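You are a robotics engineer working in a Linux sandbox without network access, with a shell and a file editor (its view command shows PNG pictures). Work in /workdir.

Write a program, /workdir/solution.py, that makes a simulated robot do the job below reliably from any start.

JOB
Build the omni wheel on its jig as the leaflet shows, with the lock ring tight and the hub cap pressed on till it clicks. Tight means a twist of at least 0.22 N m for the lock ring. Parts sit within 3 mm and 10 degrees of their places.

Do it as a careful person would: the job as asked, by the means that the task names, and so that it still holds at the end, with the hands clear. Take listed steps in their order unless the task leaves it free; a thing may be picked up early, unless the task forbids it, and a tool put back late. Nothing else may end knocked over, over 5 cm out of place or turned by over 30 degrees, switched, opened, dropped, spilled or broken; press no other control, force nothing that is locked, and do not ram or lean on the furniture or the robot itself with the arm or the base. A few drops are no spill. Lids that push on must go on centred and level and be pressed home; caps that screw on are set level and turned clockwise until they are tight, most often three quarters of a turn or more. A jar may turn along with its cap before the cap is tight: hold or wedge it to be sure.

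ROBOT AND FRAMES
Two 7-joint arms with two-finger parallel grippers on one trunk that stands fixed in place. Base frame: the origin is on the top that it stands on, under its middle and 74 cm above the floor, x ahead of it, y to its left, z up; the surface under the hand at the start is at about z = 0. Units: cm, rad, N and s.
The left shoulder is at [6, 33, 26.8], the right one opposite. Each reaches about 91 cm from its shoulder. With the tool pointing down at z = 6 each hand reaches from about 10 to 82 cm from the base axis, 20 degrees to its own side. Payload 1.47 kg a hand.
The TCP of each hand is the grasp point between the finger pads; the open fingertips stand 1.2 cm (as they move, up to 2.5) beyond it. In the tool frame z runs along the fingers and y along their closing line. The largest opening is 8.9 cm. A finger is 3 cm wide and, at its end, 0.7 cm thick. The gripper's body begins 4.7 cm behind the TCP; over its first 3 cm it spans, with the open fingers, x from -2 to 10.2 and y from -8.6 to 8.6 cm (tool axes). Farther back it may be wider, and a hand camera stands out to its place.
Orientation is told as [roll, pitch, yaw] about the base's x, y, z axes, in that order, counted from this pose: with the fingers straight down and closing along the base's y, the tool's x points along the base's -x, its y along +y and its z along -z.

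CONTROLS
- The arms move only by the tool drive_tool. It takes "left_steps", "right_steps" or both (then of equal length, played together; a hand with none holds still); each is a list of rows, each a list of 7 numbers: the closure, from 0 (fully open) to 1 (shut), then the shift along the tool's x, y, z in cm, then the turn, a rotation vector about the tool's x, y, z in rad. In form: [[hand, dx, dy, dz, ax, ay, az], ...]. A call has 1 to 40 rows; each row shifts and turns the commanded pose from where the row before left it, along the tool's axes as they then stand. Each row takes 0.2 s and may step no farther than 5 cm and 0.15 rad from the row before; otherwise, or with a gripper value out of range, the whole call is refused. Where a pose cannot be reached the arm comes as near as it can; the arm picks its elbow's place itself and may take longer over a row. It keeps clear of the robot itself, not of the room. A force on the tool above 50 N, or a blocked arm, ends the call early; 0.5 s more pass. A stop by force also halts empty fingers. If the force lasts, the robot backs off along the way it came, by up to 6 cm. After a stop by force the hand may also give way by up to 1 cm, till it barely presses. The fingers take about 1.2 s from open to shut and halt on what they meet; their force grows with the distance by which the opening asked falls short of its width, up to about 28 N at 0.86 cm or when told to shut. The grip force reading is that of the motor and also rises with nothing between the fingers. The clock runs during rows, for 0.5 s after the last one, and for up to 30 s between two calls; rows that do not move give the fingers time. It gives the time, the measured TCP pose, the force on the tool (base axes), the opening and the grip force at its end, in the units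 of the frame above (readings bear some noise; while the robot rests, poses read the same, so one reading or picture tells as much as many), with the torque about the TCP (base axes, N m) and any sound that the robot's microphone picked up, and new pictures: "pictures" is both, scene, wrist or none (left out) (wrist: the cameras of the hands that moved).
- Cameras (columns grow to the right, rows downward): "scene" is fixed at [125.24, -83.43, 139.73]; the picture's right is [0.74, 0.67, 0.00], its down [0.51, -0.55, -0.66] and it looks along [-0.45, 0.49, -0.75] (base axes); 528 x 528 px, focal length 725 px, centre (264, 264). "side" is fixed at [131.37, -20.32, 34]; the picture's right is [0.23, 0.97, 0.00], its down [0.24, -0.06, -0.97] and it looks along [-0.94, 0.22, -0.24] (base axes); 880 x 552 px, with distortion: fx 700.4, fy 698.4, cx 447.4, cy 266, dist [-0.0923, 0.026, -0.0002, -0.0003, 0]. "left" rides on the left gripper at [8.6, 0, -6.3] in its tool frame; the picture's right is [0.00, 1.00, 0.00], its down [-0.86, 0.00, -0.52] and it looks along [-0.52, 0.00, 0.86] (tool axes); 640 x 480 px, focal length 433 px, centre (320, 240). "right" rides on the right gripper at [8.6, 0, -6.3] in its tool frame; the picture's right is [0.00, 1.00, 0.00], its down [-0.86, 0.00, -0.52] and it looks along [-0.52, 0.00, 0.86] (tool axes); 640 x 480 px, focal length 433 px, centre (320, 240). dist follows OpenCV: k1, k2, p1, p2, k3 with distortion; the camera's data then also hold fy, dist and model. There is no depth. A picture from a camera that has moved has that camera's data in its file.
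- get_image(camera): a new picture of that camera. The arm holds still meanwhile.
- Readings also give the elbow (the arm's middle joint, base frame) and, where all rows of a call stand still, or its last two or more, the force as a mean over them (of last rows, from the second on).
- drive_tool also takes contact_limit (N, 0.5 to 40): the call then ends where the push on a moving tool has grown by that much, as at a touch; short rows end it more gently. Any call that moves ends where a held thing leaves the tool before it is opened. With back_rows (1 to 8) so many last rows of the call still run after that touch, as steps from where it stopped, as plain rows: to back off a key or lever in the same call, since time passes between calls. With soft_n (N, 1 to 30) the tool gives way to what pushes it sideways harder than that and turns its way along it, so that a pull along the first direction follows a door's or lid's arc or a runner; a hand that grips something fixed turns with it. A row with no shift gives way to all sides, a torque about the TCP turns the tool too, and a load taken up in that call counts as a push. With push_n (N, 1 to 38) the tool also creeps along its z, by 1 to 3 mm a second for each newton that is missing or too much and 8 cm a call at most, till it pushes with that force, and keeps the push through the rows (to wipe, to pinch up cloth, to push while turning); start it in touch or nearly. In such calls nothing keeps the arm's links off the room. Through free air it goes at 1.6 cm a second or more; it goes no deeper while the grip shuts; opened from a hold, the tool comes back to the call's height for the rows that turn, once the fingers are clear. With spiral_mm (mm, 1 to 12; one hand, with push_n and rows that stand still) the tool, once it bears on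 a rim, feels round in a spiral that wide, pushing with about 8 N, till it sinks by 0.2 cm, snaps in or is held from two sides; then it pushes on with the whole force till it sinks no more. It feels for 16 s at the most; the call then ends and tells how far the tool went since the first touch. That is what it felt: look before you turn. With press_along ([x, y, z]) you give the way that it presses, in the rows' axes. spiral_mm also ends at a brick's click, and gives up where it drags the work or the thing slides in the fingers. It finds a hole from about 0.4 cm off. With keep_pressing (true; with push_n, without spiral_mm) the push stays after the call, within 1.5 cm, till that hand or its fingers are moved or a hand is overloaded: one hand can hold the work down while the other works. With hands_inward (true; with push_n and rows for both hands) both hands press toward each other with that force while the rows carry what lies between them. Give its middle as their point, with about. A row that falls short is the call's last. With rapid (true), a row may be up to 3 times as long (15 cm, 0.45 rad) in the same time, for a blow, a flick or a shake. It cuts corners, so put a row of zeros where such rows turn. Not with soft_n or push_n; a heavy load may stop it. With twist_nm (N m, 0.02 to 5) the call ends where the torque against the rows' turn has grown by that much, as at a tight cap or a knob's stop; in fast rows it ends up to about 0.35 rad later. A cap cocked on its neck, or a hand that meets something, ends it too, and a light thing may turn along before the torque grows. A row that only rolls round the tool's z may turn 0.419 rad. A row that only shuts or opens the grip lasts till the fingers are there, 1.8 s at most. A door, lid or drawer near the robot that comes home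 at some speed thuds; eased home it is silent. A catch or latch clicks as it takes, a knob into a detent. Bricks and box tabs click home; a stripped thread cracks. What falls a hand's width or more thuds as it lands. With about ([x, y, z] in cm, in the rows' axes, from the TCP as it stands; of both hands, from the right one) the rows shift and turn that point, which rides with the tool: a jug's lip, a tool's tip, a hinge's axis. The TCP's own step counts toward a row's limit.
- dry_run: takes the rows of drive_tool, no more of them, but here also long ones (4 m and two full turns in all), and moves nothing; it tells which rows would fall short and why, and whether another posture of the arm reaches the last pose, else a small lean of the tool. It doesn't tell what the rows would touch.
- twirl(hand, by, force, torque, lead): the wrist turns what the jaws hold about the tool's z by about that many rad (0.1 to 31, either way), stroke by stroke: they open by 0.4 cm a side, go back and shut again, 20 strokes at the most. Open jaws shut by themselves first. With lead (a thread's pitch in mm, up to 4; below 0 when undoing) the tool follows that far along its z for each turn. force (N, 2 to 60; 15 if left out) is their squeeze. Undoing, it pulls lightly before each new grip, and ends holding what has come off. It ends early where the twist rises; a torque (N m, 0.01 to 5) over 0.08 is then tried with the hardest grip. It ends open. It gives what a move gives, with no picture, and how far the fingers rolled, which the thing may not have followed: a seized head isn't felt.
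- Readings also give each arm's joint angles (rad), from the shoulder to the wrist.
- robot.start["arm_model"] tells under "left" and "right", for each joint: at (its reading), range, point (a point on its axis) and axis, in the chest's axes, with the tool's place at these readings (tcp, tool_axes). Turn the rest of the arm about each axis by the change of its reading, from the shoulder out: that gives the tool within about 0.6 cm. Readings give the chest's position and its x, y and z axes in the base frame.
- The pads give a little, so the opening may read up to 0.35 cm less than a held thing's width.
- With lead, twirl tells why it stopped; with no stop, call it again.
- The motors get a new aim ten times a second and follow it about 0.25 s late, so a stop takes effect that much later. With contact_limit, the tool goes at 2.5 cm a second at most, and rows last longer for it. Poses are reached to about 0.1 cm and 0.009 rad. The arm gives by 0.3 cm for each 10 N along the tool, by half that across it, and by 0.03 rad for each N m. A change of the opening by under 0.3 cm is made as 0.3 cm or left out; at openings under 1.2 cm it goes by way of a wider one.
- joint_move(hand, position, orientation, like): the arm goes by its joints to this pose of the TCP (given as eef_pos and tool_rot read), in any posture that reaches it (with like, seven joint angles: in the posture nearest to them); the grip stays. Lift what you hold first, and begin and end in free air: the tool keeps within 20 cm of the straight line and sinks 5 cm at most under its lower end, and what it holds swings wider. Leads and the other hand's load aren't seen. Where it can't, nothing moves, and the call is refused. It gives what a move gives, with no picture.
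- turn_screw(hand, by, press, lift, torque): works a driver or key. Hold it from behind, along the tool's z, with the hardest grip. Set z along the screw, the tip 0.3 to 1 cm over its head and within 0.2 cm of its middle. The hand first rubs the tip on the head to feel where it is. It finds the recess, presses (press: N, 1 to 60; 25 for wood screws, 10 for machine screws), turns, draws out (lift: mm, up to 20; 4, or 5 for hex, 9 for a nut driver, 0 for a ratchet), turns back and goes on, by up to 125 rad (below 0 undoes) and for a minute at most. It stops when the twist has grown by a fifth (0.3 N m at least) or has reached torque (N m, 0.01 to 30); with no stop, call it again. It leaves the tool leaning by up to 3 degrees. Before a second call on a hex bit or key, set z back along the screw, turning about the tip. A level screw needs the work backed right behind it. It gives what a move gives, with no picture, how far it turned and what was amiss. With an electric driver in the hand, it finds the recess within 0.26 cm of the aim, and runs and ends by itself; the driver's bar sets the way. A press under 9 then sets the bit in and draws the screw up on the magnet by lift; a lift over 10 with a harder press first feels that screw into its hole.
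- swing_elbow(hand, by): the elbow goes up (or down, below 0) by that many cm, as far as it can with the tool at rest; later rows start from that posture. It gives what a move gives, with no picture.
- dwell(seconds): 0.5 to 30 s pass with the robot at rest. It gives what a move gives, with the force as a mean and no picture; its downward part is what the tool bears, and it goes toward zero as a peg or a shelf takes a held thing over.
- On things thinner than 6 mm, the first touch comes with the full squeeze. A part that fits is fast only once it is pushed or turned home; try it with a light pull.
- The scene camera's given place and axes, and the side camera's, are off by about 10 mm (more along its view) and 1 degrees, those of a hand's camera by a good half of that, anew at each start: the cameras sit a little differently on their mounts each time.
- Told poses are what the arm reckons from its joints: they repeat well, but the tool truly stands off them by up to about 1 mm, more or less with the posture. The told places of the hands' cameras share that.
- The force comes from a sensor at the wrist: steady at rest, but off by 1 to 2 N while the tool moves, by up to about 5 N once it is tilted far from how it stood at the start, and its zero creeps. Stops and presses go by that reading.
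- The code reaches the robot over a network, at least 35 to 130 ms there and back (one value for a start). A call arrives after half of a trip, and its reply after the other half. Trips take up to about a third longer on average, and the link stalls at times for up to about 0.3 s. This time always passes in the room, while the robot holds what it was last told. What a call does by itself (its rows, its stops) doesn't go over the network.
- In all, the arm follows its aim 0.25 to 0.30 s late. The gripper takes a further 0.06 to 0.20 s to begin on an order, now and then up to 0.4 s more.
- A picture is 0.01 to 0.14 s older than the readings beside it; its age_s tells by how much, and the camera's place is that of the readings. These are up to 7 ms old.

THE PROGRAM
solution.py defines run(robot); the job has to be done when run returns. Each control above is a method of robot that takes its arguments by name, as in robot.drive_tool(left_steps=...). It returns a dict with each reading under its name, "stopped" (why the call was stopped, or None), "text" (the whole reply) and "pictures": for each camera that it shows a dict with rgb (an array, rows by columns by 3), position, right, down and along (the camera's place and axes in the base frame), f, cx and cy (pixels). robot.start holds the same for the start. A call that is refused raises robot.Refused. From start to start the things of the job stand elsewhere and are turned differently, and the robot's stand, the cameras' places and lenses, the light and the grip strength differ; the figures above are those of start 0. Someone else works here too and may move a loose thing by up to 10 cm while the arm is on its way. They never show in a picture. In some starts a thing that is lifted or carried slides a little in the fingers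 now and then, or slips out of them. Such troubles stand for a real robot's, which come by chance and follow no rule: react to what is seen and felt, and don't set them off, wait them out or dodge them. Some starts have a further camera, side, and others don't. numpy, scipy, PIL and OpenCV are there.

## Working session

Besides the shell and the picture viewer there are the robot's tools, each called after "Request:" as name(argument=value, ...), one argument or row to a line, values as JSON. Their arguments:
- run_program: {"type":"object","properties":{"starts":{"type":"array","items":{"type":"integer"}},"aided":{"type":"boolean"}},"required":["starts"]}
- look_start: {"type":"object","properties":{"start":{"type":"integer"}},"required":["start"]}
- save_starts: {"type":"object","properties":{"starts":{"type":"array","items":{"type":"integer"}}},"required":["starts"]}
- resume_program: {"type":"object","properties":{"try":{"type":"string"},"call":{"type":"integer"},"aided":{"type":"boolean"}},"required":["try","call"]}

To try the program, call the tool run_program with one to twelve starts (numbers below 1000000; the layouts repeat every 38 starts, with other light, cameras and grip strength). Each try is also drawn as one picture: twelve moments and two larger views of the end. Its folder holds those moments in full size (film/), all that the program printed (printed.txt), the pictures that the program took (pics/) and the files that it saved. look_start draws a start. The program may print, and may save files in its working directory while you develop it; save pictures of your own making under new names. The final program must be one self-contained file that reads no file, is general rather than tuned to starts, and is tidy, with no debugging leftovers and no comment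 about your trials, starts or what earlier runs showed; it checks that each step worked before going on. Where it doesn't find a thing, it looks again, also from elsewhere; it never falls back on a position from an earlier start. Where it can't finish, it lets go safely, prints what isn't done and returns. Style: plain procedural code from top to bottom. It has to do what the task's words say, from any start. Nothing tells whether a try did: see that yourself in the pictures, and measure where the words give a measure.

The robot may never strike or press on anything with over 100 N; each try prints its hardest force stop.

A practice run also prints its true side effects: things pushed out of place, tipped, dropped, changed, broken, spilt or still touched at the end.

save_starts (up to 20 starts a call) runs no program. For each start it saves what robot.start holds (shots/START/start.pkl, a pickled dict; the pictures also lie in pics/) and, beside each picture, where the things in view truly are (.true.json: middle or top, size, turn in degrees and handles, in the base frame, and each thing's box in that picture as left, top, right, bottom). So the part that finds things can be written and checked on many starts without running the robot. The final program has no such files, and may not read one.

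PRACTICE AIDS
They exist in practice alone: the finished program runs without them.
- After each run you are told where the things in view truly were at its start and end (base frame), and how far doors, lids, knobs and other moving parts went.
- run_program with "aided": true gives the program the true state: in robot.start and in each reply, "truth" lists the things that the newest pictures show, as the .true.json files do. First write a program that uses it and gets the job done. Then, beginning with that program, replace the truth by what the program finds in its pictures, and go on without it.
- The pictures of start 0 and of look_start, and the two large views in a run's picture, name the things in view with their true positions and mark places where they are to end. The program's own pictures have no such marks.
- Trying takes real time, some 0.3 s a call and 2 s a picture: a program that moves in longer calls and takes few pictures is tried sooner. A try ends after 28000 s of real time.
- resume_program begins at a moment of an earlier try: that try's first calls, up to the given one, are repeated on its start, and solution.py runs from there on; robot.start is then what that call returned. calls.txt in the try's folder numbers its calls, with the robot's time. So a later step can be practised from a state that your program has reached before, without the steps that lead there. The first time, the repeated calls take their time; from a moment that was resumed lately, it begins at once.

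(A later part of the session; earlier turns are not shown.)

Request:
run_program(
  starts=[0,3,7,11,13,15,16,21,22,24,27,37],
  aided=true,
)

```text
start 0: the program ran to its end; ended at 127 s after 73 calls; force stops 0; side effects: none; picture: runs/023_start0/film.png
truly, at the start (base frame, cm): wheel hub middle [41.3, -13.4, 2.8], turned 65.0 degrees; grooved plate middle [24.0, -11.8, 0.5], turned -27.0 degrees; cover plate middle [18.3, 11.4, 0.7], turned -5.0 degrees; roller middle [66.2, 2.9, 2.4], turned -87.0 degrees; roller middle [74.2, 3.2, 2.4], turned 93.0 degrees; roller middle [65.9, 7.9, 2.4], turned -87.0 degrees; roller middle [73.9, 8.2, 2.4], turned 93.0 degrees; roller middle [65.7, 12.9, 2.4], turned -87.0 degrees; roller middle [73.7, 13.3, 2.4], turned -87.0 degrees; lock ring middle [32.8, 3.6, 0.6], turned 109.0 degrees; hub cap middle [71.5, -20.3, 0.8], turned -43.0 degrees; wheel leaflet middle [59.8, 34.2, 13.3], turned 0.0 degrees; roller board middle [69.9, 8.0, 0.7], turned 3.0 degrees
truly, at the end (base frame, cm): wheel hub middle [46.6, 3.4, 3.8], turned -150.0 degrees; grooved plate middle [24.0, -11.8, 0.5], turned -27.0 degrees; cover plate middle [18.3, 11.4, 0.7], turned -5.0 degrees; roller middle [66.2, 2.9, 2.4], turned -87.0 degrees; roller middle [74.2, 3.2, 2.4], turned 93.0 degrees; roller middle [65.9, 7.9, 2.4], turned -87.0 degrees; roller middle [73.9, 8.2, 2.4], turned 93.0 degrees; roller middle [65.7, 12.9, 2.4], turned -87.0 degrees; roller middle [73.7, 13.3, 2.4], turned -87.0 degrees; lock ring middle [32.8, 3.6, 0.6], turned 109.0 degrees; hub cap middle [71.5, -20.3, 0.8], turned -43.0 degrees; wheel leaflet middle [59.8, 34.2, 13.3], turned 0.0 degrees; roller board middle [69.9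, 8.0, 0.7], turned 3.0 degrees
[50] hub: INJECTED r=4.6 fast=False
Traceback (most recent call last):
  File "<string>", line 62, in run
  File "/workdir/snap/1798175628/g_job.py", line 520, in run
    mount(due()[0])
    ~~~~~^^^^^^^^^^
  File "solution.py", line 32, in mount
    return _mount2(kind)
  File "<string>", line 45, in g
  File "/workdir/snap/1798175628/g_job.py", line 483, in mount
    retrieve(kind, guess, lambda: dice.uniform(0, 0.3 * attempt))
    ~~~~~~~~^^^^^^^^^^^^^^^^^^^^^^^^^^^^^^^^^^^^^^^^^^^^^^^^^^^^^
  File "/workdir/snap/1798175628/g_job.py", line 255, in retrieve
    pose = examine(kind, guess)
  File "<string>", line 45, in g
  File "/workdir/snap/1798175628/f_find.py", line 163, in examine
    pose, share = polish(shots, kind, pose, hiding())
                  ~~~~~~^^^^^^^^^^^^^^^^^^^^^^^^^^^^^
  File "<string>", line 45, in g
  File "/workdir/snap/1798175628/c_vision.py", line 303, in polish
    best = max(best, found, key=lambda item: item[1])
  File "/workdir/snap/1798175628/c_vision.py", line 303, in <lambda>
    best = max(best, found, key=lambda item: item[1])
                                             ~~~~^^^
TypeError: 'NoneType' object is not subscriptable

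start 3: the program ran to its end; ended at 129 s after 71 calls; force stops 0; side effects: none; picture: runs/023_start3/film.png
truly, at the start (base frame, cm): wheel hub middle [52.2, 8.0, 2.8], turned -104.0 degrees; grooved plate middle [85.9, 13.8, 0.5], turned 125.0 degrees; cover plate middle [81.7, -8.1, 0.7], turned 17.0 degrees; roller middle [37.7, 13.3, 2.4], turned 93.0 degrees; roller middle [29.7, 13.0, 2.4], turned -87.0 degrees; roller middle [37.9, 8.3, 2.4], turned 93.0 degrees; roller middle [29.9, 8.0, 2.4], turned -87.0 degrees; roller middle [38.1, 3.3, 2.4], turned 93.0 degrees; roller middle [30.1, 3.0, 2.4], turned 93.0 degrees; lock ring middle [23.3, -9.7, 0.6], turned 40.0 degrees; hub cap middle [63.4, -12.7, 0.8], turned -66.0 degrees; wheel leaflet middle [42.0, -35.1, 13.3], turned 177.0 degrees; roller board middle [33.9, 8.2, 0.7], turned -177.0 degrees
truly, at the end (base frame, cm): wheel hub middle [57.8, -9.5, 3.8], turned 170.0 degrees; grooved plate middle [85.9, 13.8, 0.5], turned 125.0 degrees; cover plate middle [81.7, -8.1, 0.7], turned 17.0 degrees; roller middle [37.7, 13.3, 2.4], turned 93.0 degrees; roller middle [29.7, 13.0, 2.4], turned -87.0 degrees; roller middle [37.9, 8.3, 2.4], turned 93.0 degrees; roller middle [29.9, 8.0, 2.4], turned -87.0 degrees; roller middle [38.1, 3.3, 2.4], turned 93.0 degrees; roller middle [30.1, 3.0, 2.4], turned 93.0 degrees; lock ring middle [23.3, -9.7, 0.6], turned 40.0 degrees; hub cap middle [63.4, -12.7, 0.8], turned -66.0 degrees; wheel leaflet middle [42.0, -35.1, 13.3], turned 177.0 degrees; roller board middle [33.9, 8.2, 0.7], turned -177.0 degrees
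[50] hub: INJECTED r=4.1 fast=True
Traceback (most recent call last):
  File "<string>", line 62, in run
  File "/workdir/snap/1798175628/g_job.py", line 520, in run
    mount(due()[0])
    ~~~~~^^^^^^^^^^
  File "solution.py", line 32, in mount
    return _mount2(kind)
  File "<string>", line 45, in g
  File "/workdir/snap/1798175628/g_job.py", line 483, in mount
    retrieve(kind, guess, lambda: dice.uniform(0, 0.3 * attempt))
    ~~~~~~~~^^^^^^^^^^^^^^^^^^^^^^^^^^^^^^^^^^^^^^^^^^^^^^^^^^^^^
  File "/workdir/snap/1798175628/g_job.py", line 255, in retrieve
    pose = examine(kind, guess)
  File "<string>", line 45, in g
  File "/workdir/snap/1798175628/f_find.py", line 163, in examine
    pose, share = polish(shots, kind, pose, hiding())
                  ~~~~~~^^^^^^^^^^^^^^^^^^^^^^^^^^^^^
  File "<string>", line 45, in g
  File "/workdir/snap/1798175628/c_vision.py", line 303, in polish
    best = max(best, found, key=lambda item: item[1])
  File "/workdir/snap/1798175628/c_vision.py", line 303, in <lambda>
    best = max(best, found, key=lambda item: item[1])
                                             ~~~~^^^
TypeError: 'NoneType' object is not subscriptable

start 7: the program ran to its end; ended at 202 s after 115 calls; force stops 0; side effects: none; picture: runs/023_start7/film.png
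truly, at the start (base frame, cm): wheel hub middle [28.2, -14.7, 2.8], turned 44.0 degrees; grooved plate middle [36.8, 10.7, 0.5], turned -68.0 degrees; cover plate middle [55.3, 27.6, 0.7], turned -130.0 degrees; roller middle [29.8, -29.2, 2.4], turned 159.0 degrees; roller middle [26.8, -36.6, 2.4], turned -21.0 degrees; roller middle [34.4, -31.0, 2.4], turned 159.0 degrees; roller middle [31.4, -38.5, 2.4], turned -21.0 degrees; roller middle [39.1, -32.9, 2.4], turned 159.0 degrees; roller middle [36.2, -40.3, 2.4], turned 159.0 degrees; lock ring middle [50.0, -24.4, 0.6], turned 150.0 degrees; hub cap middle [38.0, -18.5, 0.8], turned 60.0 degrees; wheel leaflet middle [68.8, -5.7, 13.3], turned -85.0 degrees; roller board middle [32.9, -34.8, 0.7], turned -111.0 degrees
truly, at the end (base frame, cm): wheel hub middle [41.5, -5.0, 5.3], turned 30.0 degrees; grooved plate middle [36.5, -15.3, 1.2], turned 47.0 degrees; cover plate middle [55.3, 27.6, 0.7], turned -130.0 degrees; roller middle [29.8, -29.2, 2.4], turned 159.0 degrees; roller middle [26.8, -36.6, 2.4], turned -21.0 degrees; roller middle [34.4, -31.0, 2.4], turned 159.0 degrees; roller middle [31.4, -38.5, 2.4], turned -21.0 degrees; roller middle [39.1, -32.9, 2.4], turned 159.0 degrees; roller middle [36.2, -40.3, 2.4], turned 159.0 degrees; lock ring middle [50.0, -24.4, 0.6], turned 150.0 degrees; hub cap middle [37.8, -19.2, 0.8], turned 67.0 degrees; wheel leaflet middle [68.8, -5.7, 13.3], turned -85.0 degrees
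[92] grooved plate: INJECTED r=6.6 fast=False
Traceback (most recent call last):
  File "<string>", line 62, in run
  File "/workdir/snap/1798175628/g_job.py", line 520, in run
    mount(due()[0])
    ~~~~~^^^^^^^^^^
  File "solution.py", line 32, in mount
    return _mount2(kind)
  File "<string>", line 45, in g
  File "/workdir/snap/1798175628/g_job.py", line 483, in mount
    retrieve(kind, guess, lambda: dice.uniform(0, 0.3 * attempt))
    ~~~~~~~~^^^^^^^^^^^^^^^^^^^^^^^^^^^^^^^^^^^^^^^^^^^^^^^^^^^^^
  File "/workdir/snap/1798175628/g_job.py", line 255, in retrieve
    pose = examine(kind, guess)
  File "<string>", line 45, in g
  File "/workdir/snap/1798175628/f_find.py", line 163, in examine
    pose, share = polish(shots, kind, pose, hiding())
                  ~~~~~~^^^^^^^^^^^^^^^^^^^^^^^^^^^^^
  File "<string>", line 45, in g
  File "/workdir/snap/1798175628/c_vision.py", line 303, in polish
    best = max(best, found, key=lambda item: item[1])
  File "/workdir/snap/1798175628/c_vision.py", line 303, in <lambda>
    best = max(best, found, key=lambda item: item[1])
                                             ~~~~^^^
TypeError: 'NoneType' object is not subscriptable

start 11: the program ran to its end; ended at 173 s after 93 calls; force stops 0; side effects: none; picture: runs/023_start11/film.png
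truly, at the start (base frame, cm): wheel hub middle [20.1, -33.0, 2.8], turned -158.0 degrees; grooved plate middle [29.0, 8.1, 0.5], turned 78.0 degrees; cover plate middle [20.8, -14.3, 0.7], turned -64.0 degrees; roller middle [21.7, -45.7, 2.4], turned 180.0 degrees; roller middle [21.6, -53.7, 2.4], turned 0.0 degrees; roller middle [26.7, -45.8, 2.4], turned 180.0 degrees; roller middle [26.6, -53.8, 2.4], turned 0.0 degrees; roller middle [31.7, -45.8, 2.4], turned 180.0 degrees; roller middle [31.7, -53.8, 2.4], turned 180.0 degrees; lock ring middle [28.2, -35.3, 0.6], turned -127.0 degrees; hub cap middle [42.8, -47.0, 0.8], turned 72.0 degrees; wheel leaflet middle [64.6, -31.7, 13.3], turned -86.0 degrees; roller board middle [26.7, -49.8, 0.7], turned -90.0 degrees
truly, at the end (base frame, cm): wheel hub middle [37.3, -20.6, 4.4], turned -8.0 degrees; grooved plate middle [29.0, 8.1, 0.5], turned 78.0 degrees; cover plate middle [20.8, -14.3, 0.7], turned -64.0 degrees; roller middle [21.7, -45.7, 2.4], turned 180.0 degrees; roller middle [21.6, -53.7, 2.4], turned 0.0 degrees; roller middle [26.7, -45.8, 2.4], turned 180.0 degrees; roller middle [26.6, -53.8, 2.4], turned 0.0 degrees; roller middle [31.7, -45.8, 2.4], turned 180.0 degrees; roller middle [31.7, -53.8, 2.4], turned 180.0 degrees; lock ring middle [28.2, -35.3, 0.6], turned -127.0 degrees; hub cap middle [42.8, -47.0, 0.8], turned 72.0 degrees; wheel leaflet middle [64.6, -31.7, 13.3], turned -86.0 degrees
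[46] hub: no hand reaches it
[71] hub: INJECTED r=0.4 fast=False
Traceback (most recent call last):
  File "<string>", line 62, in run
  File "/workdir/snap/1798175628/g_job.py", line 520, in run
    mount(due()[0])
    ~~~~~^^^^^^^^^^
  File "solution.py", line 32, in mount
    return _mount2(kind)
  File "<string>", line 45, in g
  File "/workdir/snap/1798175628/g_job.py", line 483, in mount
    retrieve(kind, guess, lambda: dice.uniform(0, 0.3 * attempt))
    ~~~~~~~~^^^^^^^^^^^^^^^^^^^^^^^^^^^^^^^^^^^^^^^^^^^^^^^^^^^^^
  File "/workdir/snap/1798175628/g_job.py", line 255, in retrieve
    pose = examine(kind, guess)
  File "<string>", line 45, in g
  File "/workdir/snap/1798175628/f_find.py", line 163, in examine
    pose, share = polish(shots, kind, pose, hiding())
                  ~~~~~~^^^^^^^^^^^^^^^^^^^^^^^^^^^^^
  File "<string>", line 45, in g
  File "/workdir/snap/1798175628/c_vision.py", line 303, in polish
    best = max(best, found, key=lambda item: item[1])
  File "/workdir/snap/1798175628/c_vision.py", line 303, in <lambda>
    best = max(best, found, key=lambda item: item[1])
                                             ~~~~^^^
TypeError: 'NoneType' object is not subscriptable

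start 13: the program ran to its end; ended at 543 s after 385 calls; force stops 0; side effects: none; picture: runs/023_start13/film.png
truly, at the start (base frame, cm): wheel hub middle [28.6, 14.6, 2.8], turned -74.0 degrees; grooved plate middle [0.5, 17.2, 0.5], turned 30.0 degrees; cover plate middle [27.9, 32.4, 0.7], turned -48.0 degrees; roller middle [50.9, -29.3, 2.4], turned -104.0 degrees; roller middle [58.6, -31.4, 2.4], turned 76.0 degrees; roller middle [52.2, -24.4, 2.4], turned -104.0 degrees; roller middle [59.9, -26.5, 2.4], turned 76.0 degrees; roller middle [53.4, -19.6, 2.4], turned -104.0 degrees; roller middle [61.2, -21.6, 2.4], turned -104.0 degrees; lock ring middle [28.1, -34.5, 0.6], turned 7.0 degrees; hub cap middle [43.9, 1.9, 0.8], turned -40.0 degrees; wheel leaflet middle [57.1, 10.9, 13.3], turned -43.0 degrees; roller board middle [56.0, -25.5, 0.7], turned -14.0 degrees
truly, at the end (base frame, cm): wheel hub middle [32.9, -2.4, 5.3], turned 135.0 degrees; grooved plate middle [32.9, -2.4, 4.2], turned 76.0 degrees; cover plate middle [35.2, 9.9, 1.2], turned -19.0 degrees; roller middle [31.6, -7.5, 4.3], turned 76.0 degrees; roller middle [27.9, -3.9, 4.3], turned -164.0 degrees; roller middle [29.1, 1.2, 4.3], turned -44.0 degrees; roller middle [34.1, 2.7, 4.3], turned -104.0 degrees; roller middle [36.5, -6.1, 4.3], turned -44.0 degrees; roller middle [37.9, -1.0, 4.3], turned -164.0 degrees; lock ring middle [28.1, -34.5, 0.6], turned 7.0 degrees; hub cap middle [43.9, 1.9, 0.8], turned -40.0 degrees; wheel leaflet middle [57.1, 10.9, 13.3], turned -43.0 degrees
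[87] grooved plate: it has been moved
[364] cover plate: INJECTED r=3.6 fast=True
Traceback (most recent call last):
  File "<string>", line 62, in run
  File "/workdir/snap/1798175628/g_job.py", line 520, in run
    mount(due()[0])
    ~~~~~^^^^^^^^^^
  File "solution.py", line 32, in mount
    return _mount2(kind)
  File "<string>", line 45, in g
  File "/workdir/snap/1798175628/g_job.py", line 483, in mount
    retrieve(kind, guess, lambda: dice.uniform(0, 0.3 * attempt))
    ~~~~~~~~^^^^^^^^^^^^^^^^^^^^^^^^^^^^^^^^^^^^^^^^^^^^^^^^^^^^^
  File "/workdir/snap/1798175628/g_job.py", line 255, in retrieve
    pose = examine(kind, guess)
  File "<string>", line 45, in g
  File "/workdir/snap/1798175628/f_find.py", line 163, in examine
    pose, share = polish(shots, kind, pose, hiding())
                  ~~~~~~^^^^^^^^^^^^^^^^^^^^^^^^^^^^^
  File "<string>", line 45, in g
  File "/workdir/snap/1798175628/c_vision.py", line 303, in polish
    best = max(best, found, key=lambda item: item[1])
  File "/workdir/snap/1798175628/c_vision.py", line 303, in <lambda>
    best = max(best, found, key=lambda item: item[1])
                                             ~~~~^^^
TypeError: 'NoneType' object is not subscriptable

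start 15: the program ran to its end; ended at 145 s after 82 calls; force stops 0; side effects: none; picture: runs/023_start15/film.png
truly, at the start (base frame, cm): wheel hub middle [21.0, -24.7, 2.8], turned 103.0 degrees; grooved plate middle [33.0, 7.3, 0.5], turned 29.0 degrees; cover plate middle [18.0, -11.8, 0.7], turned 101.0 degrees; roller middle [25.8, -40.9, 2.4], turned -173.0 degrees; roller middle [26.6, -48.9, 2.4], turned 7.0 degrees; roller middle [30.7, -40.3, 2.4], turned -173.0 degrees; roller middle [31.6, -48.3, 2.4], turned 7.0 degrees; roller middle [35.7, -39.8, 2.4], turned -173.0 degrees; roller middle [36.6, -47.7, 2.4], turned -173.0 degrees; lock ring middle [21.7, -58.3, 0.6], turned 99.0 degrees; hub cap middle [30.3, -60.7, 0.8], turned 16.0 degrees; wheel leaflet middle [54.1, -37.5, 13.3], turned -95.0 degrees
truly, at the end (base frame, cm): wheel hub middle [45.6, -22.4, 3.3], turned 116.0 degrees; grooved plate middle [33.0, 7.3, 0.5], turned 29.0 degrees; cover plate middle [18.0, -11.8, 0.7], turned 101.0 degrees; roller middle [25.8, -40.9, 2.4], turned -173.0 degrees; roller middle [26.6, -48.9, 2.4], turned 7.0 degrees; roller middle [30.7, -40.3, 2.4], turned -173.0 degrees; roller middle [31.6, -48.3, 2.4], turned 7.0 degrees; roller middle [35.7, -39.8, 2.4], turned -173.0 degrees; roller middle [36.6, -47.7, 2.4], turned -173.0 degrees; lock ring middle [21.7, -58.3, 0.6], turned 99.0 degrees; hub cap middle [30.3, -60.7, 0.8], turned 16.0 degrees; wheel leaflet middle [54.3, -37.5, 13.3], turned -96.0 degrees; roller board middle [31.2, -44.3, 0.7], turned -83.0 degrees
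[61] hub: INJECTED r=7.4 fast=True
Traceback (most recent call last):
  File "<string>", line 62, in run
  File "/workdir/snap/1798175628/g_job.py", line 520, in run
    mount(due()[0])
    ~~~~~^^^^^^^^^^
  File "solution.py", line 32, in mount
    return _mount2(kind)
  File "<string>", line 45, in g
  File "/workdir/snap/1798175628/g_job.py", line 483, in mount
    retrieve(kind, guess, lambda: dice.uniform(0, 0.3 * attempt))
    ~~~~~~~~^^^^^^^^^^^^^^^^^^^^^^^^^^^^^^^^^^^^^^^^^^^^^^^^^^^^^
  File "/workdir/snap/1798175628/g_job.py", line 255, in retrieve
    pose = examine(kind, guess)
  File "<string>", line 45, in g
  File "/workdir/snap/1798175628/f_find.py", line 163, in examine
    pose, share = polish(shots, kind, pose, hiding())
                  ~~~~~~^^^^^^^^^^^^^^^^^^^^^^^^^^^^^
  File "<string>", line 45, in g
  File "/workdir/snap/1798175628/c_vision.py", line 303, in polish
    best = max(best, found, key=lambda item: item[1])
  File "/workdir/snap/1798175628/c_vision.py", line 303, in <lambda>
    best = max(best, found, key=lambda item: item[1])
                                             ~~~~^^^
TypeError: 'NoneType' object is not subscriptable

start 16: the program ran to its end; ended at 132 s after 77 calls; force stops 0; side effects: none; picture: runs/023_start16/film.png
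truly, at the start (base frame, cm): wheel hub middle [43.4, 19.0, 2.8], turned 68.0 degrees; grooved plate middle [68.7, 0.5, 0.5], turned -127.0 degrees; cover plate middle [85.3, -11.2, 0.7], turned 88.0 degrees; roller middle [17.9, -3.4, 2.4], turned 123.0 degrees; roller middle [11.1, -7.6, 2.4], turned -57.0 degrees; roller middle [20.6, -7.6, 2.4], turned 123.0 degrees; roller middle [13.8, -11.8, 2.4], turned -57.0 degrees; roller middle [23.3, -11.8, 2.4], turned 123.0 degrees; roller middle [16.6, -16.1, 2.4], turned 123.0 degrees; lock ring middle [60.8, -18.7, 0.6], turned -38.0 degrees; hub cap middle [42.4, -19.5, 0.8], turned -157.0 degrees; wheel leaflet middle [49.5, -35.8, 13.3], turned 178.0 degrees; roller board middle [17.2, -9.7, 0.7], turned -147.0 degrees
truly, at the end (base frame, cm): wheel hub middle [53.0, 11.8, 1.6], turned -141.0 degrees; grooved plate middle [68.7, 0.5, 0.5], turned -127.0 degrees; cover plate middle [85.3, -11.2, 0.7], turned 88.0 degrees; roller middle [17.9, -3.4, 2.4], turned 123.0 degrees; roller middle [11.1, -7.6, 2.4], turned -57.0 degrees; roller middle [20.6, -7.6, 2.4], turned 123.0 degrees; roller middle [13.8, -11.8, 2.4], turned -57.0 degrees; roller middle [23.3, -11.8, 2.4], turned 123.0 degrees; roller middle [16.6, -16.1, 2.4], turned 123.0 degrees; lock ring middle [60.8, -18.7, 0.6], turned -38.0 degrees; hub cap middle [42.4, -19.5, 0.8], turned -157.0 degrees; roller board middle [17.2, -9.7, 0.7], turned -147.0 degrees; wheel leaflet middle [49.5, -35.8, 13.3], turned 178.0 degrees
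[54] hub: INJECTED r=0.3 fast=False
Traceback (most recent call last):
  File "<string>", line 62, in run
  File "/workdir/snap/1798175628/g_job.py", line 520, in run
    mount(due()[0])
    ~~~~~^^^^^^^^^^
  File "solution.py", line 32, in mount
    return _mount2(kind)
  File "<string>", line 45, in g
  File "/workdir/snap/1798175628/g_job.py", line 483, in mount
    retrieve(kind, guess, lambda: dice.uniform(0, 0.3 * attempt))
    ~~~~~~~~^^^^^^^^^^^^^^^^^^^^^^^^^^^^^^^^^^^^^^^^^^^^^^^^^^^^^
  File "/workdir/snap/1798175628/g_job.py", line 255, in retrieve
    pose = examine(kind, guess)
  File "<string>", line 45, in g
  File "/workdir/snap/1798175628/f_find.py", line 163, in examine
    pose, share = polish(shots, kind, pose, hiding())
                  ~~~~~~^^^^^^^^^^^^^^^^^^^^^^^^^^^^^
  File "<string>", line 45, in g
  File "/workdir/snap/1798175628/c_vision.py", line 303, in polish
    best = max(best, found, key=lambda item: item[1])
  File "/workdir/snap/1798175628/c_vision.py", line 303, in <lambda>
    best = max(best, found, key=lambda item: item[1])
                                             ~~~~^^^
TypeError: 'NoneType' object is not subscriptable

start 21: the program ran to its end; ended at 149 s after 86 calls; force stops 0; side effects: none; picture: runs/023_start21/film.png
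truly, at the start (base frame, cm): wheel hub middle [37.1, -18.2, 2.8], turned 17.0 degrees; grooved plate middle [25.5, 18.1, 0.5], turned -163.0 degrees; cover plate middle [44.5, 7.0, 0.7], turned 98.0 degrees; roller middle [29.2, -41.6, 2.4], turned 161.0 degrees; roller middle [26.5, -49.2, 2.4], turned -19.0 degrees; roller middle [33.9, -43.3, 2.4], turned 161.0 degrees; roller middle [31.3, -50.8, 2.4], turned -19.0 degrees; roller middle [38.7, -44.9, 2.4], turned 161.0 degrees; roller middle [36.1, -52.5, 2.4], turned 161.0 degrees; lock ring middle [11.0, -17.4, 0.6], turned -161.0 degrees; hub cap middle [34.6, -31.5, 0.8], turned 44.0 degrees; wheel leaflet middle [57.0, -24.9, 13.3], turned -91.0 degrees
truly, at the end (base frame, cm): wheel hub middle [23.1, -22.5, 3.8], turned -51.0 degrees; grooved plate middle [25.5, 18.1, 0.5], turned -163.0 degrees; cover plate middle [44.5, 7.0, 0.7], turned 98.0 degrees; roller middle [29.2, -41.6, 2.4], turned 161.0 degrees; roller middle [26.5, -49.2, 2.4], turned -19.0 degrees; roller middle [33.9, -43.3, 2.4], turned 161.0 degrees; roller middle [31.3, -50.8, 2.4], turned -19.0 degrees; roller middle [38.7, -44.9, 2.4], turned 161.0 degrees; roller middle [36.1, -52.5, 2.4], turned 161.0 degrees; lock ring middle [11.0, -17.4, 0.6], turned -161.0 degrees; hub cap middle [34.6, -31.5, 0.8], turned 44.0 degrees
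[65] hub: INJECTED r=2.8 fast=True
Traceback (most recent call last):
  File "<string>", line 62, in run
  File "/workdir/snap/1798175628/g_job.py", line 520, in run
    mount(due()[0])
    ~~~~~^^^^^^^^^^
  File "solution.py", line 32, in mount
    return _mount2(kind)
  File "<string>", line 45, in g
  File "/workdir/snap/1798175628/g_job.py", line 483, in mount
    retrieve(kind, guess, lambda: dice.uniform(0, 0.3 * attempt))
    ~~~~~~~~^^^^^^^^^^^^^^^^^^^^^^^^^^^^^^^^^^^^^^^^^^^^^^^^^^^^^
  File "/workdir/snap/1798175628/g_job.py", line 255, in retrieve
    pose = examine(kind, guess)
  File "<string>", line 45, in g
  File "/workdir/snap/1798175628/f_find.py", line 163, in examine
    pose, share = polish(shots, kind, pose, hiding())
                  ~~~~~~^^^^^^^^^^^^^^^^^^^^^^^^^^^^^
  File "<string>", line 45, in g
  File "/workdir/snap/1798175628/c_vision.py", line 303, in polish
    best = max(best, found, key=lambda item: item[1])
  File "/workdir/snap/1798175628/c_vision.py", line 303, in <lambda>
    best = max(best, found, key=lambda item: item[1])
                                             ~~~~^^^
TypeError: 'NoneType' object is not subscriptable

start 22: the program ran to its end; ended at 166 s after 87 calls; force stops 0; side effects: none; picture: runs/023_start22/film.png
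truly, at the start (base frame, cm): wheel hub middle [15.7, -22.5, 2.8], turned 40.0 degrees; grooved plate middle [22.4, 3.0, 0.5], turned -41.0 degrees; cover plate middle [27.3, 24.9, 0.7], turned 105.0 degrees; roller middle [24.6, -35.2, 2.4], turned 173.0 degrees; roller middle [23.6, -43.1, 2.4], turned -7.0 degrees; roller middle [29.6, -35.8, 2.4], turned 173.0 degrees; roller middle [28.6, -43.7, 2.4], turned -7.0 degrees; roller middle [34.6, -36.4, 2.4], turned 173.0 degrees; roller middle [33.6, -44.3, 2.4], turned 173.0 degrees; lock ring middle [46.9, -42.5, 0.6], turned -171.0 degrees; hub cap middle [31.4, -26.1, 0.8], turned 34.0 degrees; wheel leaflet middle [53.5, -13.4, 13.3], turned -97.0 degrees; roller board middle [29.1, -39.8, 0.7], turned -97.0 degrees
truly, at the end (base frame, cm): wheel hub middle [35.2, -7.6, 3.8], turned -75.0 degrees; grooved plate middle [22.4, 3.0, 0.5], turned -41.0 degrees; cover plate middle [27.3, 24.9, 0.7], turned 105.0 degrees; roller middle [24.6, -35.2, 2.4], turned 173.0 degrees; roller middle [23.6, -43.1, 2.4], turned -7.0 degrees; roller middle [29.6, -35.8, 2.4], turned 173.0 degrees; roller middle [28.6, -43.7, 2.4], turned -7.0 degrees; roller middle [34.6, -36.4, 2.4], turned 173.0 degrees; roller middle [33.6, -44.3, 2.4], turned 173.0 degrees; lock ring middle [46.9, -42.5, 0.6], turned -171.0 degrees; hub cap middle [31.4, -26.1, 0.8], turned 34.0 degrees; wheel leaflet middle [53.5, -13.4, 13.3], turned -97.0 degrees; roller board middle [29.1, -39.8, 0.7], turned -97.0 degrees
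[64] hub: INJECTED r=8.4 fast=False
Traceback (most recent call last):
  File "<string>", line 62, in run
  File "/workdir/snap/1798175628/g_job.py", line 520, in run
    mount(due()[0])
    ~~~~~^^^^^^^^^^
  File "solution.py", line 32, in mount
    return _mount2(kind)
  File "<string>", line 45, in g
  File "/workdir/snap/1798175628/g_job.py", line 483, in mount
    retrieve(kind, guess, lambda: dice.uniform(0, 0.3 * attempt))
    ~~~~~~~~^^^^^^^^^^^^^^^^^^^^^^^^^^^^^^^^^^^^^^^^^^^^^^^^^^^^^
  File "/workdir/snap/1798175628/g_job.py", line 255, in retrieve
    pose = examine(kind, guess)
  File "<string>", line 45, in g
  File "/workdir/snap/1798175628/f_find.py", line 163, in examine
    pose, share = polish(shots, kind, pose, hiding())
                  ~~~~~~^^^^^^^^^^^^^^^^^^^^^^^^^^^^^
  File "<string>", line 45, in g
  File "/workdir/snap/1798175628/c_vision.py", line 303, in polish
    best = max(best, found, key=lambda item: item[1])
  File "/workdir/snap/1798175628/c_vision.py", line 303, in <lambda>
    best = max(best, found, key=lambda item: item[1])
                                             ~~~~^^^
TypeError: 'NoneType' object is not subscriptable

start 24: the program ran to its end; ended at 139 s after 81 calls; force stops 0; side effects: none; picture: runs/023_start24/film.png
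truly, at the start (base frame, cm): wheel hub middle [32.6, -18.6, 2.8], turned 68.0 degrees; grooved plate middle [7.1, 14.9, 0.5], turned -63.0 degrees; cover plate middle [27.4, 23.7, 0.7], turned -49.0 degrees; roller middle [49.3, -23.9, 2.4], turned -148.0 degrees; roller middle [53.5, -30.7, 2.4], turned 32.0 degrees; roller middle [53.5, -21.3, 2.4], turned -148.0 degrees; roller middle [57.7, -28.1, 2.4], turned 32.0 degrees; roller middle [57.7, -18.6, 2.4], turned -148.0 degrees; roller middle [62.0, -25.3, 2.4], turned -148.0 degrees; lock ring middle [44.2, -10.5, 0.6], turned 15.0 degrees; hub cap middle [38.1, -26.1, 0.8], turned -83.0 degrees; wheel leaflet middle [58.7, 9.4, 13.3], turned -46.0 degrees; roller board middle [55.6, -24.7, 0.7], turned -58.0 degrees
truly, at the end (base frame, cm): wheel hub middle [37.8, -9.0, 2.4], turned -53.0 degrees; grooved plate middle [7.1, 14.9, 0.5], turned -63.0 degrees; cover plate middle [27.4, 23.7, 0.7], turned -49.0 degrees; roller middle [49.3, -23.9, 2.4], turned -148.0 degrees; roller middle [53.5, -30.7, 2.4], turned 32.0 degrees; roller middle [53.5, -21.3, 2.4], turned -148.0 degrees; roller middle [57.7, -28.1, 2.4], turned 32.0 degrees; roller middle [57.7, -18.6, 2.4], turned -148.0 degrees; roller middle [62.0, -25.3, 2.4], turned -148.0 degrees; lock ring middle [44.2, -10.5, 0.6], turned 15.0 degrees; hub cap middle [38.1, -26.1, 0.8], turned -83.0 degrees; wheel leaflet middle [58.7, 9.4, 13.3], turned -46.0 degrees
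[59] hub: INJECTED r=0.0 fast=False
Traceback (most recent call last):
  File "<string>", line 62, in run
  File "/workdir/snap/1798175628/g_job.py", line 520, in run
    mount(due()[0])
    ~~~~~^^^^^^^^^^
  File "solution.py", line 32, in mount
    return _mount2(kind)
  File "<string>", line 45, in g
  File "/workdir/snap/1798175628/g_job.py", line 483, in mount
    retrieve(kind, guess, lambda: dice.uniform(0, 0.3 * attempt))
    ~~~~~~~~^^^^^^^^^^^^^^^^^^^^^^^^^^^^^^^^^^^^^^^^^^^^^^^^^^^^^
  File "/workdir/snap/1798175628/g_job.py", line 255, in retrieve
    pose = examine(kind, guess)
  File "<string>", line 45, in g
  File "/workdir/snap/1798175628/f_find.py", line 163, in examine
    pose, share = polish(shots, kind, pose, hiding())
                  ~~~~~~^^^^^^^^^^^^^^^^^^^^^^^^^^^^^
  File "<string>", line 45, in g
  File "/workdir/snap/1798175628/c_vision.py", line 303, in polish
    best = max(best, found, key=lambda item: item[1])
  File "/workdir/snap/1798175628/c_vision.py", line 303, in <lambda>
    best = max(best, found, key=lambda item: item[1])
                                             ~~~~^^^
TypeError: 'NoneType' object is not subscriptable

start 27: the program ran to its end; ended at 186 s after 87 calls; force stops 0; side effects: none; picture: runs/023_start27/film.png
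truly, at the start (base frame, cm): wheel hub middle [40.6, -14.0, 2.8], turned -104.0 degrees; grooved plate middle [17.5, -3.8, 0.5], turned 178.0 degrees; cover plate middle [35.6, 5.3, 0.7], turned -115.0 degrees; roller middle [30.1, -46.0, 2.4], turned -150.0 degrees; roller middle [34.0, -53.0, 2.4], turned 30.0 degrees; roller middle [34.4, -43.5, 2.4], turned -150.0 degrees; roller middle [38.3, -50.5, 2.4], turned 30.0 degrees; roller middle [38.8, -41.1, 2.4], turned -150.0 degrees; roller middle [42.8, -48.0, 2.4], turned -150.0 degrees; lock ring middle [14.8, -42.2, 0.6], turned 120.0 degrees; hub cap middle [45.6, -26.8, 0.8], turned -134.0 degrees; wheel leaflet middle [59.6, -29.2, 13.3], turned -88.0 degrees; roller board middle [36.4, -47.0, 0.7], turned -60.0 degrees
truly, at the end (base frame, cm): wheel hub middle [15.8, -28.2, 1.6], turned -145.0 degrees; grooved plate middle [17.5, -3.8, 0.5], turned 178.0 degrees; cover plate middle [35.6, 5.3, 0.7], turned -115.0 degrees; roller middle [30.1, -46.0, 2.4], turned -150.0 degrees; roller middle [34.0, -53.0, 2.4], turned 30.0 degrees; roller middle [34.4, -43.5, 2.4], turned -150.0 degrees; roller middle [38.3, -50.5, 2.4], turned 30.0 degrees; roller middle [38.8, -41.1, 2.4], turned -150.0 degrees; roller middle [42.8, -48.0, 2.4], turned -150.0 degrees; lock ring middle [14.8, -42.2, 0.6], turned 120.0 degrees; hub cap middle [45.6, -26.8, 0.8], turned -134.0 degrees; wheel leaflet middle [59.6, -29.2, 13.3], turned -88.0 degrees; roller board middle [36.4, -47.0, 0.7], turned -60.0 degrees
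[58] hub: INJECTED r=0.0 fast=False
Traceback (most recent call last):
  File "<string>", line 62, in run
  File "/workdir/snap/1798175628/g_job.py", line 520, in run
    mount(due()[0])
    ~~~~~^^^^^^^^^^
  File "solution.py", line 32, in mount
    return _mount2(kind)
  File "<string>", line 45, in g
  File "/workdir/snap/1798175628/g_job.py", line 483, in mount
    retrieve(kind, guess, lambda: dice.uniform(0, 0.3 * attempt))
    ~~~~~~~~^^^^^^^^^^^^^^^^^^^^^^^^^^^^^^^^^^^^^^^^^^^^^^^^^^^^^
  File "/workdir/snap/1798175628/g_job.py", line 255, in retrieve
    pose = examine(kind, guess)
  File "<string>", line 45, in g
  File "/workdir/snap/1798175628/f_find.py", line 163, in examine
    pose, share = polish(shots, kind, pose, hiding())
                  ~~~~~~^^^^^^^^^^^^^^^^^^^^^^^^^^^^^
  File "<string>", line 45, in g
  File "/workdir/snap/1798175628/c_vision.py", line 303, in polish
    best = max(best, found, key=lambda item: item[1])
  File "/workdir/snap/1798175628/c_vision.py", line 303, in <lambda>
    best = max(best, found, key=lambda item: item[1])
                                             ~~~~^^^
TypeError: 'NoneType' object is not subscriptable

start 37: the program ran to its end; ended at 144 s after 78 calls; force stops 0; side effects: none; picture: runs/023_start37/film.png
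truly, at the start (base frame, cm): wheel hub middle [48.4, -18.6, 2.8], turned 144.0 degrees; grooved plate middle [26.9, 11.4, 0.5], turned -65.0 degrees; cover plate middle [53.3, 13.2, 0.7], turned 13.0 degrees; roller middle [37.7, -35.9, 2.4], turned 150.0 degrees; roller middle [33.6, -42.8, 2.4], turned -30.0 degrees; roller middle [42.0, -38.5, 2.4], turned 150.0 degrees; roller middle [37.9, -45.3, 2.4], turned -30.0 degrees; roller middle [46.3, -41.0, 2.4], turned 150.0 degrees; roller middle [42.3, -47.9, 2.4], turned 150.0 degrees; lock ring middle [21.3, -20.0, 0.6], turned -98.0 degrees; hub cap middle [25.9, -12.3, 0.8], turned -133.0 degrees; roller board middle [40.0, -41.9, 0.7], turned -120.0 degrees; wheel leaflet middle [65.4, -28.2, 13.3], turned -93.0 degrees
truly, at the end (base frame, cm): wheel hub middle [38.1, -1.7, 1.6], turned -84.0 degrees; grooved plate middle [26.9, 11.4, 0.5], turned -65.0 degrees; cover plate middle [53.3, 13.2, 0.7], turned 13.0 degrees; roller middle [37.7, -35.9, 2.4], turned 150.0 degrees; roller middle [33.6, -42.8, 2.4], turned -30.0 degrees; roller middle [42.0, -38.5, 2.4], turned 150.0 degrees; roller middle [37.9, -45.3, 2.4], turned -30.0 degrees; roller middle [46.3, -41.0, 2.4], turned 150.0 degrees; roller middle [42.3, -47.9, 2.4], turned 150.0 degrees; lock ring middle [21.3, -20.0, 0.6], turned -98.0 degrees; hub cap middle [25.9, -12.3, 0.8], turned -133.0 degrees; roller board middle [40.0, -41.9, 0.7], turned -120.0 degrees; wheel leaflet middle [65.4, -28.2, 13.3], turned -93.0 degrees
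[56] hub: INJECTED r=0.3 fast=False
Traceback (most recent call last):
  File "<string>", line 62, in run
  File "/workdir/snap/1798175628/g_job.py", line 520, in run
    mount(due()[0])
    ~~~~~^^^^^^^^^^
  File "solution.py", line 32, in mount
    return _mount2(kind)
  File "<string>", line 45, in g
  File "/workdir/snap/1798175628/g_job.py", line 483, in mount
    retrieve(kind, guess, lambda: dice.uniform(0, 0.3 * attempt))
    ~~~~~~~~^^^^^^^^^^^^^^^^^^^^^^^^^^^^^^^^^^^^^^^^^^^^^^^^^^^^^
  File "/workdir/snap/1798175628/g_job.py", line 255, in retrieve
    pose = examine(kind, guess)
  File "<string>", line 45, in g
  File "/workdir/snap/1798175628/f_find.py", line 163, in examine
    pose, share = polish(shots, kind, pose, hiding())
                  ~~~~~~^^^^^^^^^^^^^^^^^^^^^^^^^^^^^
  File "<string>", line 45, in g
  File "/workdir/snap/1798175628/c_vision.py", line 303, in polish
    best = max(best, found, key=lambda item: item[1])
  File "/workdir/snap/1798175628/c_vision.py", line 303, in <lambda>
    best = max(best, found, key=lambda item: item[1])
                                             ~~~~^^^
TypeError: 'NoneType' object is not subscriptable
```

```bash
cd /workdir; cat devrun.py; cat build.py; cat x_slip.py; wc -l src/*
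```

```text
import glob,pickle,json,sys,traceback,time as _time
for _f in sorted(glob.glob(globals().get('SRC','/workdir/src')+'/*.py')): exec(compile(open(_f).read(),_f,'exec'))
np.set_printoptions(precision=2,suppress=True,linewidth=170)
_JM=[]; _N=[0,0]; _T0=_time.time()
def V(p): return between(np.eye(4),p)
def P4(p): return '(%.2f %.2f %.2f y%.1f t%.1f)'%(*p[:3,3],np.degrees(heading(p)),np.degrees(np.arccos(np.clip(abs(p[2,2]),0,1))))
_LOG=open('log.txt','w')
def log(*a): _print(f'[{_N[1]} t={NOW["reading"]["clock"]:.0f} r={_time.time()-_T0:.0f}]',*a,flush=True,file=_LOG)
_print=print
def print(*a,**k): _print(f'[{_N[1]}]',*a,**k); log('!!',*a)
_look=look; _order=order; _fit=fit
def look(name):
    s=_look(name); _N[0]+=1; s['n']=_N[0]
    d={k:v for k,v in s.items() if k not in('rgb','depth')}
    d['rgb']=cv2.imencode('.png',s['rgb'])[1]; d['hid']=cv2.imencode('.png',s['depth'])[1]
    d['reading']={k:v for k,v in NOW['reading'].items() if k!='pictures'}; d['mount']=MOUNT[s['name']].copy(); d['call']=_N[1]
    d['state']=dict(SEEN=SEEN,BUILT=BUILT,ROOM=ROOM,MOUNT=MOUNT,NOW={k:v for k,v in NOW.items() if k not in('robot','reading')})
    pickle.dump(d,open(f's{_N[0]:03d}.pkl','wb')); return s
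def order(control,**a):
    _N[1]+=1
    if control=='joint_move':
        h=a['hand']; rec=dict(n=_N[1],hand=h,q0=joints(h),q1=np.array(a['like']),other=joints(OTHER[h]),w=opening(h),load=NOW[h]['load'],room=dict(ROOM),ok=True); _JM.append(rec)
    try: return _order(control,**a)
    except Trouble as e:
        if 'refused' in str(e):
            _N[1]-=1
            if control=='joint_move': rec['ok']=False; log('refused',h,rec['q0'],rec['q1'],rec['other'])
        raise
    finally:
        r=NOW['reading']
        if control!='get_image':
            t=[l for l in r['text'].split('chest axes')[-1].split('\n')[1:]+r['text'].split('right_elbow')[-1].split('chest position')[0].split('\n')[1:] if l and 'joints allow' not in l and 'stops so far' not in l]
            h=a.get('hand') or ('left' if 'left_steps' in a else 'right')
            if t or 'push_n' in a: log('   ',control,{k:v for k,v in a.items() if k in('push_n','twist_nm','spiral_mm','contact_limit')},P4(tool(h)),'F',r[h+'_wrist_force'],'T',r[h+'_ft_torque'],' | '.join(t).replace('the force on the tool changed by as much as was asked','touch').split('; the commanded')[0][:200])
def truth(name): return [t for t in NOW['reading'].get('truth',[]) if t['name']=={'hub':'wheel hub'}.get(name,name)]
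def fit(shots,kind,pose,slack,*a,**k):
    p,sh=_fit(shots,kind,pose,slack,*a,**k); T=truth(kind); o=''
    if T:
        t=min(T,key=lambda t:np.hypot(t['centre'][0]-p[0,3],t['centre'][1]-p[1,3])); z=t['centre'][2] if kind=='roller' else t['foot_top_z'][0]
        o='  err %.2f %.2f %.2f'%(p[0,3]-t['centre'][0],p[1,3]-t['centre'][1],p[2,3]-z)+(' yaw %.0f'%np.degrees(wrap(heading(p)-np.radians(t['yaw']),PERIOD[kind]/(1+(kind=='roller')))) if PERIOD[kind] else '')+(' tilt %s'%t['tilt'] if t['tilt'] not in(0,90) else '')
    if sys._getframe(1).f_code.co_name!='polish': log('  fit',sys._getframe(1).f_code.co_name,kind,[s.get('n') for s in shots],P4(p),'%.2f'%sh,o,MOUNT[shots[0]['name']]*[1,1,1,57,57,57] if k.get('mount') else ''); return p,sh
def _wrap(name,show):
    f=globals()[name]
    def g(*a,**k):
        r=f(*a,**k); log(name,show(r,*a)); return r
    globals()[name]=g
_wrap('plan_grip',lambda r,kind,pose,*a:f'{kind} {P4(pose)} {r[0]} lean {upright_lean(np.linalg.inv(r[1])):.2f} direct {r[4]} q {r[3][-1]}')
def TR(kind,p):
    m=apply(p,middle_of(kind)); T=sorted(truth(kind),key=lambda t:np.linalg.norm(m-t['centre']))
    return f"mid {m} tilt {np.degrees(np.arccos(np.clip(p[2,2],-1,1))):.0f} truth {[(t['centre'],t['tilt']) for t in T[:1]]}"
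_wrap('hunt',lambda r,s,k,*a:f'{k} {r[0]:.2f} {TR(k,r[1])}')
_wrap('polish',lambda r,s,k,*a:f'{k} {[x["n"] for x in s]} {r[1]:.2f} {TR(k,r[0])}')
_wrap('examine',lambda r,k,*a:f'{k} {TR(k,r)}')
_wrap('let_go',lambda r,h,*a:f'{P4(r)} up {r[2,2]:.2f} tool {P4(tool(h))}')
_wrap('fence',lambda r,p,d:f'{P4(p)} {d}')
_wrap('check_load',lambda r,h,s:f'{between(NOW[h]["gripped"][0],NOW[h]["load"][1])} w {opening(h)}')
_wrap('bring',lambda r,h:f'{P4(r)} part {P4(tool(h)@NOW[h]["load"][1])} q {joints(h)}')
_wrap('mount',lambda r,k:f'=========== {k} done')
_wrap('judge',lambda r,s,n,k,seat:f'{n} {r[1]} {None if r[0] is None else between(seat,r[0])}')
_run=run
def run(robot):
    try: _run(robot)
    except Exception: traceback.print_exc(file=sys.stdout)
    log('end'); pickle.dump(_JM,open('jm.pkl','wb'))
import glob,sys,re
s='\n\n\n'.join(open(f).read().strip('\n') for f in sorted(glob.glob('/workdir/src/*.py')))+'\n'
open('/workdir/final.py','w').write(s)
if 'final' in sys.argv: open('/workdir/solution.py','w').write(s)
else:
    import shutil,time
    d='/workdir/snap/%d'%time.time(); shutil.copytree('/workdir/src',d); shutil.copy('/workdir/devrun.py',d+'/devrun.txt')
    extra=open(sys.argv[1]).read() if len(sys.argv)>1 else ''
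    open('/workdir/solution.py','w').write(f"SRC={d!r}\nexec(open(SRC+'/devrun.txt').read())\n"+extra)
print(len(s.splitlines()),'lines')
_bring2=bring; _mount2=mount; _DONE=set(); _D={}
def _dice():
    if not _D:
        s=NOW['robot'].start; _D['d']=np.random.default_rng(SALT+int(abs(s['left_eef_pos'][0]*1000+s['right_eef_pos'][1]*77)))
        d=_D['d']; _D['lie']=d.uniform()<LIE; _D['kinds']={k for k,p in CHANCE.items() if d.uniform()<p and not (k=='lock ring' and _D['lie'])}; _D['roller']=d.integers(6)
    return _D['d']
def bring(hand):
    kind=NOW[hand]['load'][0]; dice=_dice()
    if kind in _DONE or kind not in _D['kinds'] or kind=='roller' and count(kind)!=_D['roller']: return _bring2(hand)
    _DONE.add(kind); furnish(); hold=np.linalg.inv(NOW[hand]['load'][1])
    for k in range(60):
        a=dice.uniform(0,6.28); r=dice.uniform(0,0.8) if dice.uniform()<0.3 else dice.uniform(1,9)
        aim=BUILT['jig'][1][:2,3]+r*np.array([np.cos(a),np.sin(a)])
        target=shift(*aim,dice.uniform(9.5,12),dice.uniform(0,6.28))
        fast=r>1 and dice.uniform()<0.4; way=dice.uniform(0,6.28); step=np.array([np.cos(way),np.sin(way),0])*(2.5 if fast else 0.05)
        c,q=posture(hand,[shift(*(step*j))@target@hold for j in (-3,0,1)],hand_balls(8,NOW[hand]['load']),(),0)
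        if q is not None and c<3: break
    else: return _bring2(hand)
    travel(hand,q)
    s=tool(hand)[:3,:3].T@step; c=max(0.0,1-(opening(hand)+1.5)/OPEN)
    rows=[[NOW[hand]['closure'] if j<0 else c,*map(float,s),0,0,0] for j in range(4)]
    NOW[hand]['closure']=c
    with contextlib.suppress(Trouble): drive(hand,rows)
    NOW[hand]['aim']=tool(hand); order('dwell',seconds=1)
    raise Trouble('INJECTED r=%.1f fast=%s'%(r,fast))
def mount(kind):
    _dice()
    if kind=='lock ring' and _D['lie'] and 'lie' not in _DONE and SEEN[kind]:
        _DONE.add('lie'); p=max(SEEN[kind],key=lambda s:s[0])[1]; remember(kind,turned_over(kind,p)); print('LIE')
    return _mount2(kind)
SALT=0; LIE=0.35; CHANCE={'hub':0.8,'grooved plate':0.9,'roller':0.3,'cover plate':0.8,'lock ring':0.8,'hub cap':0.6}
   81 src/a_head.py
   92 src/b_shapes.py
  348 src/c_vision.py
  229 src/d_arms.py
  172 src/e_moves.py
  251 src/f_find.py
  528 src/g_job.py
 1701 total
```

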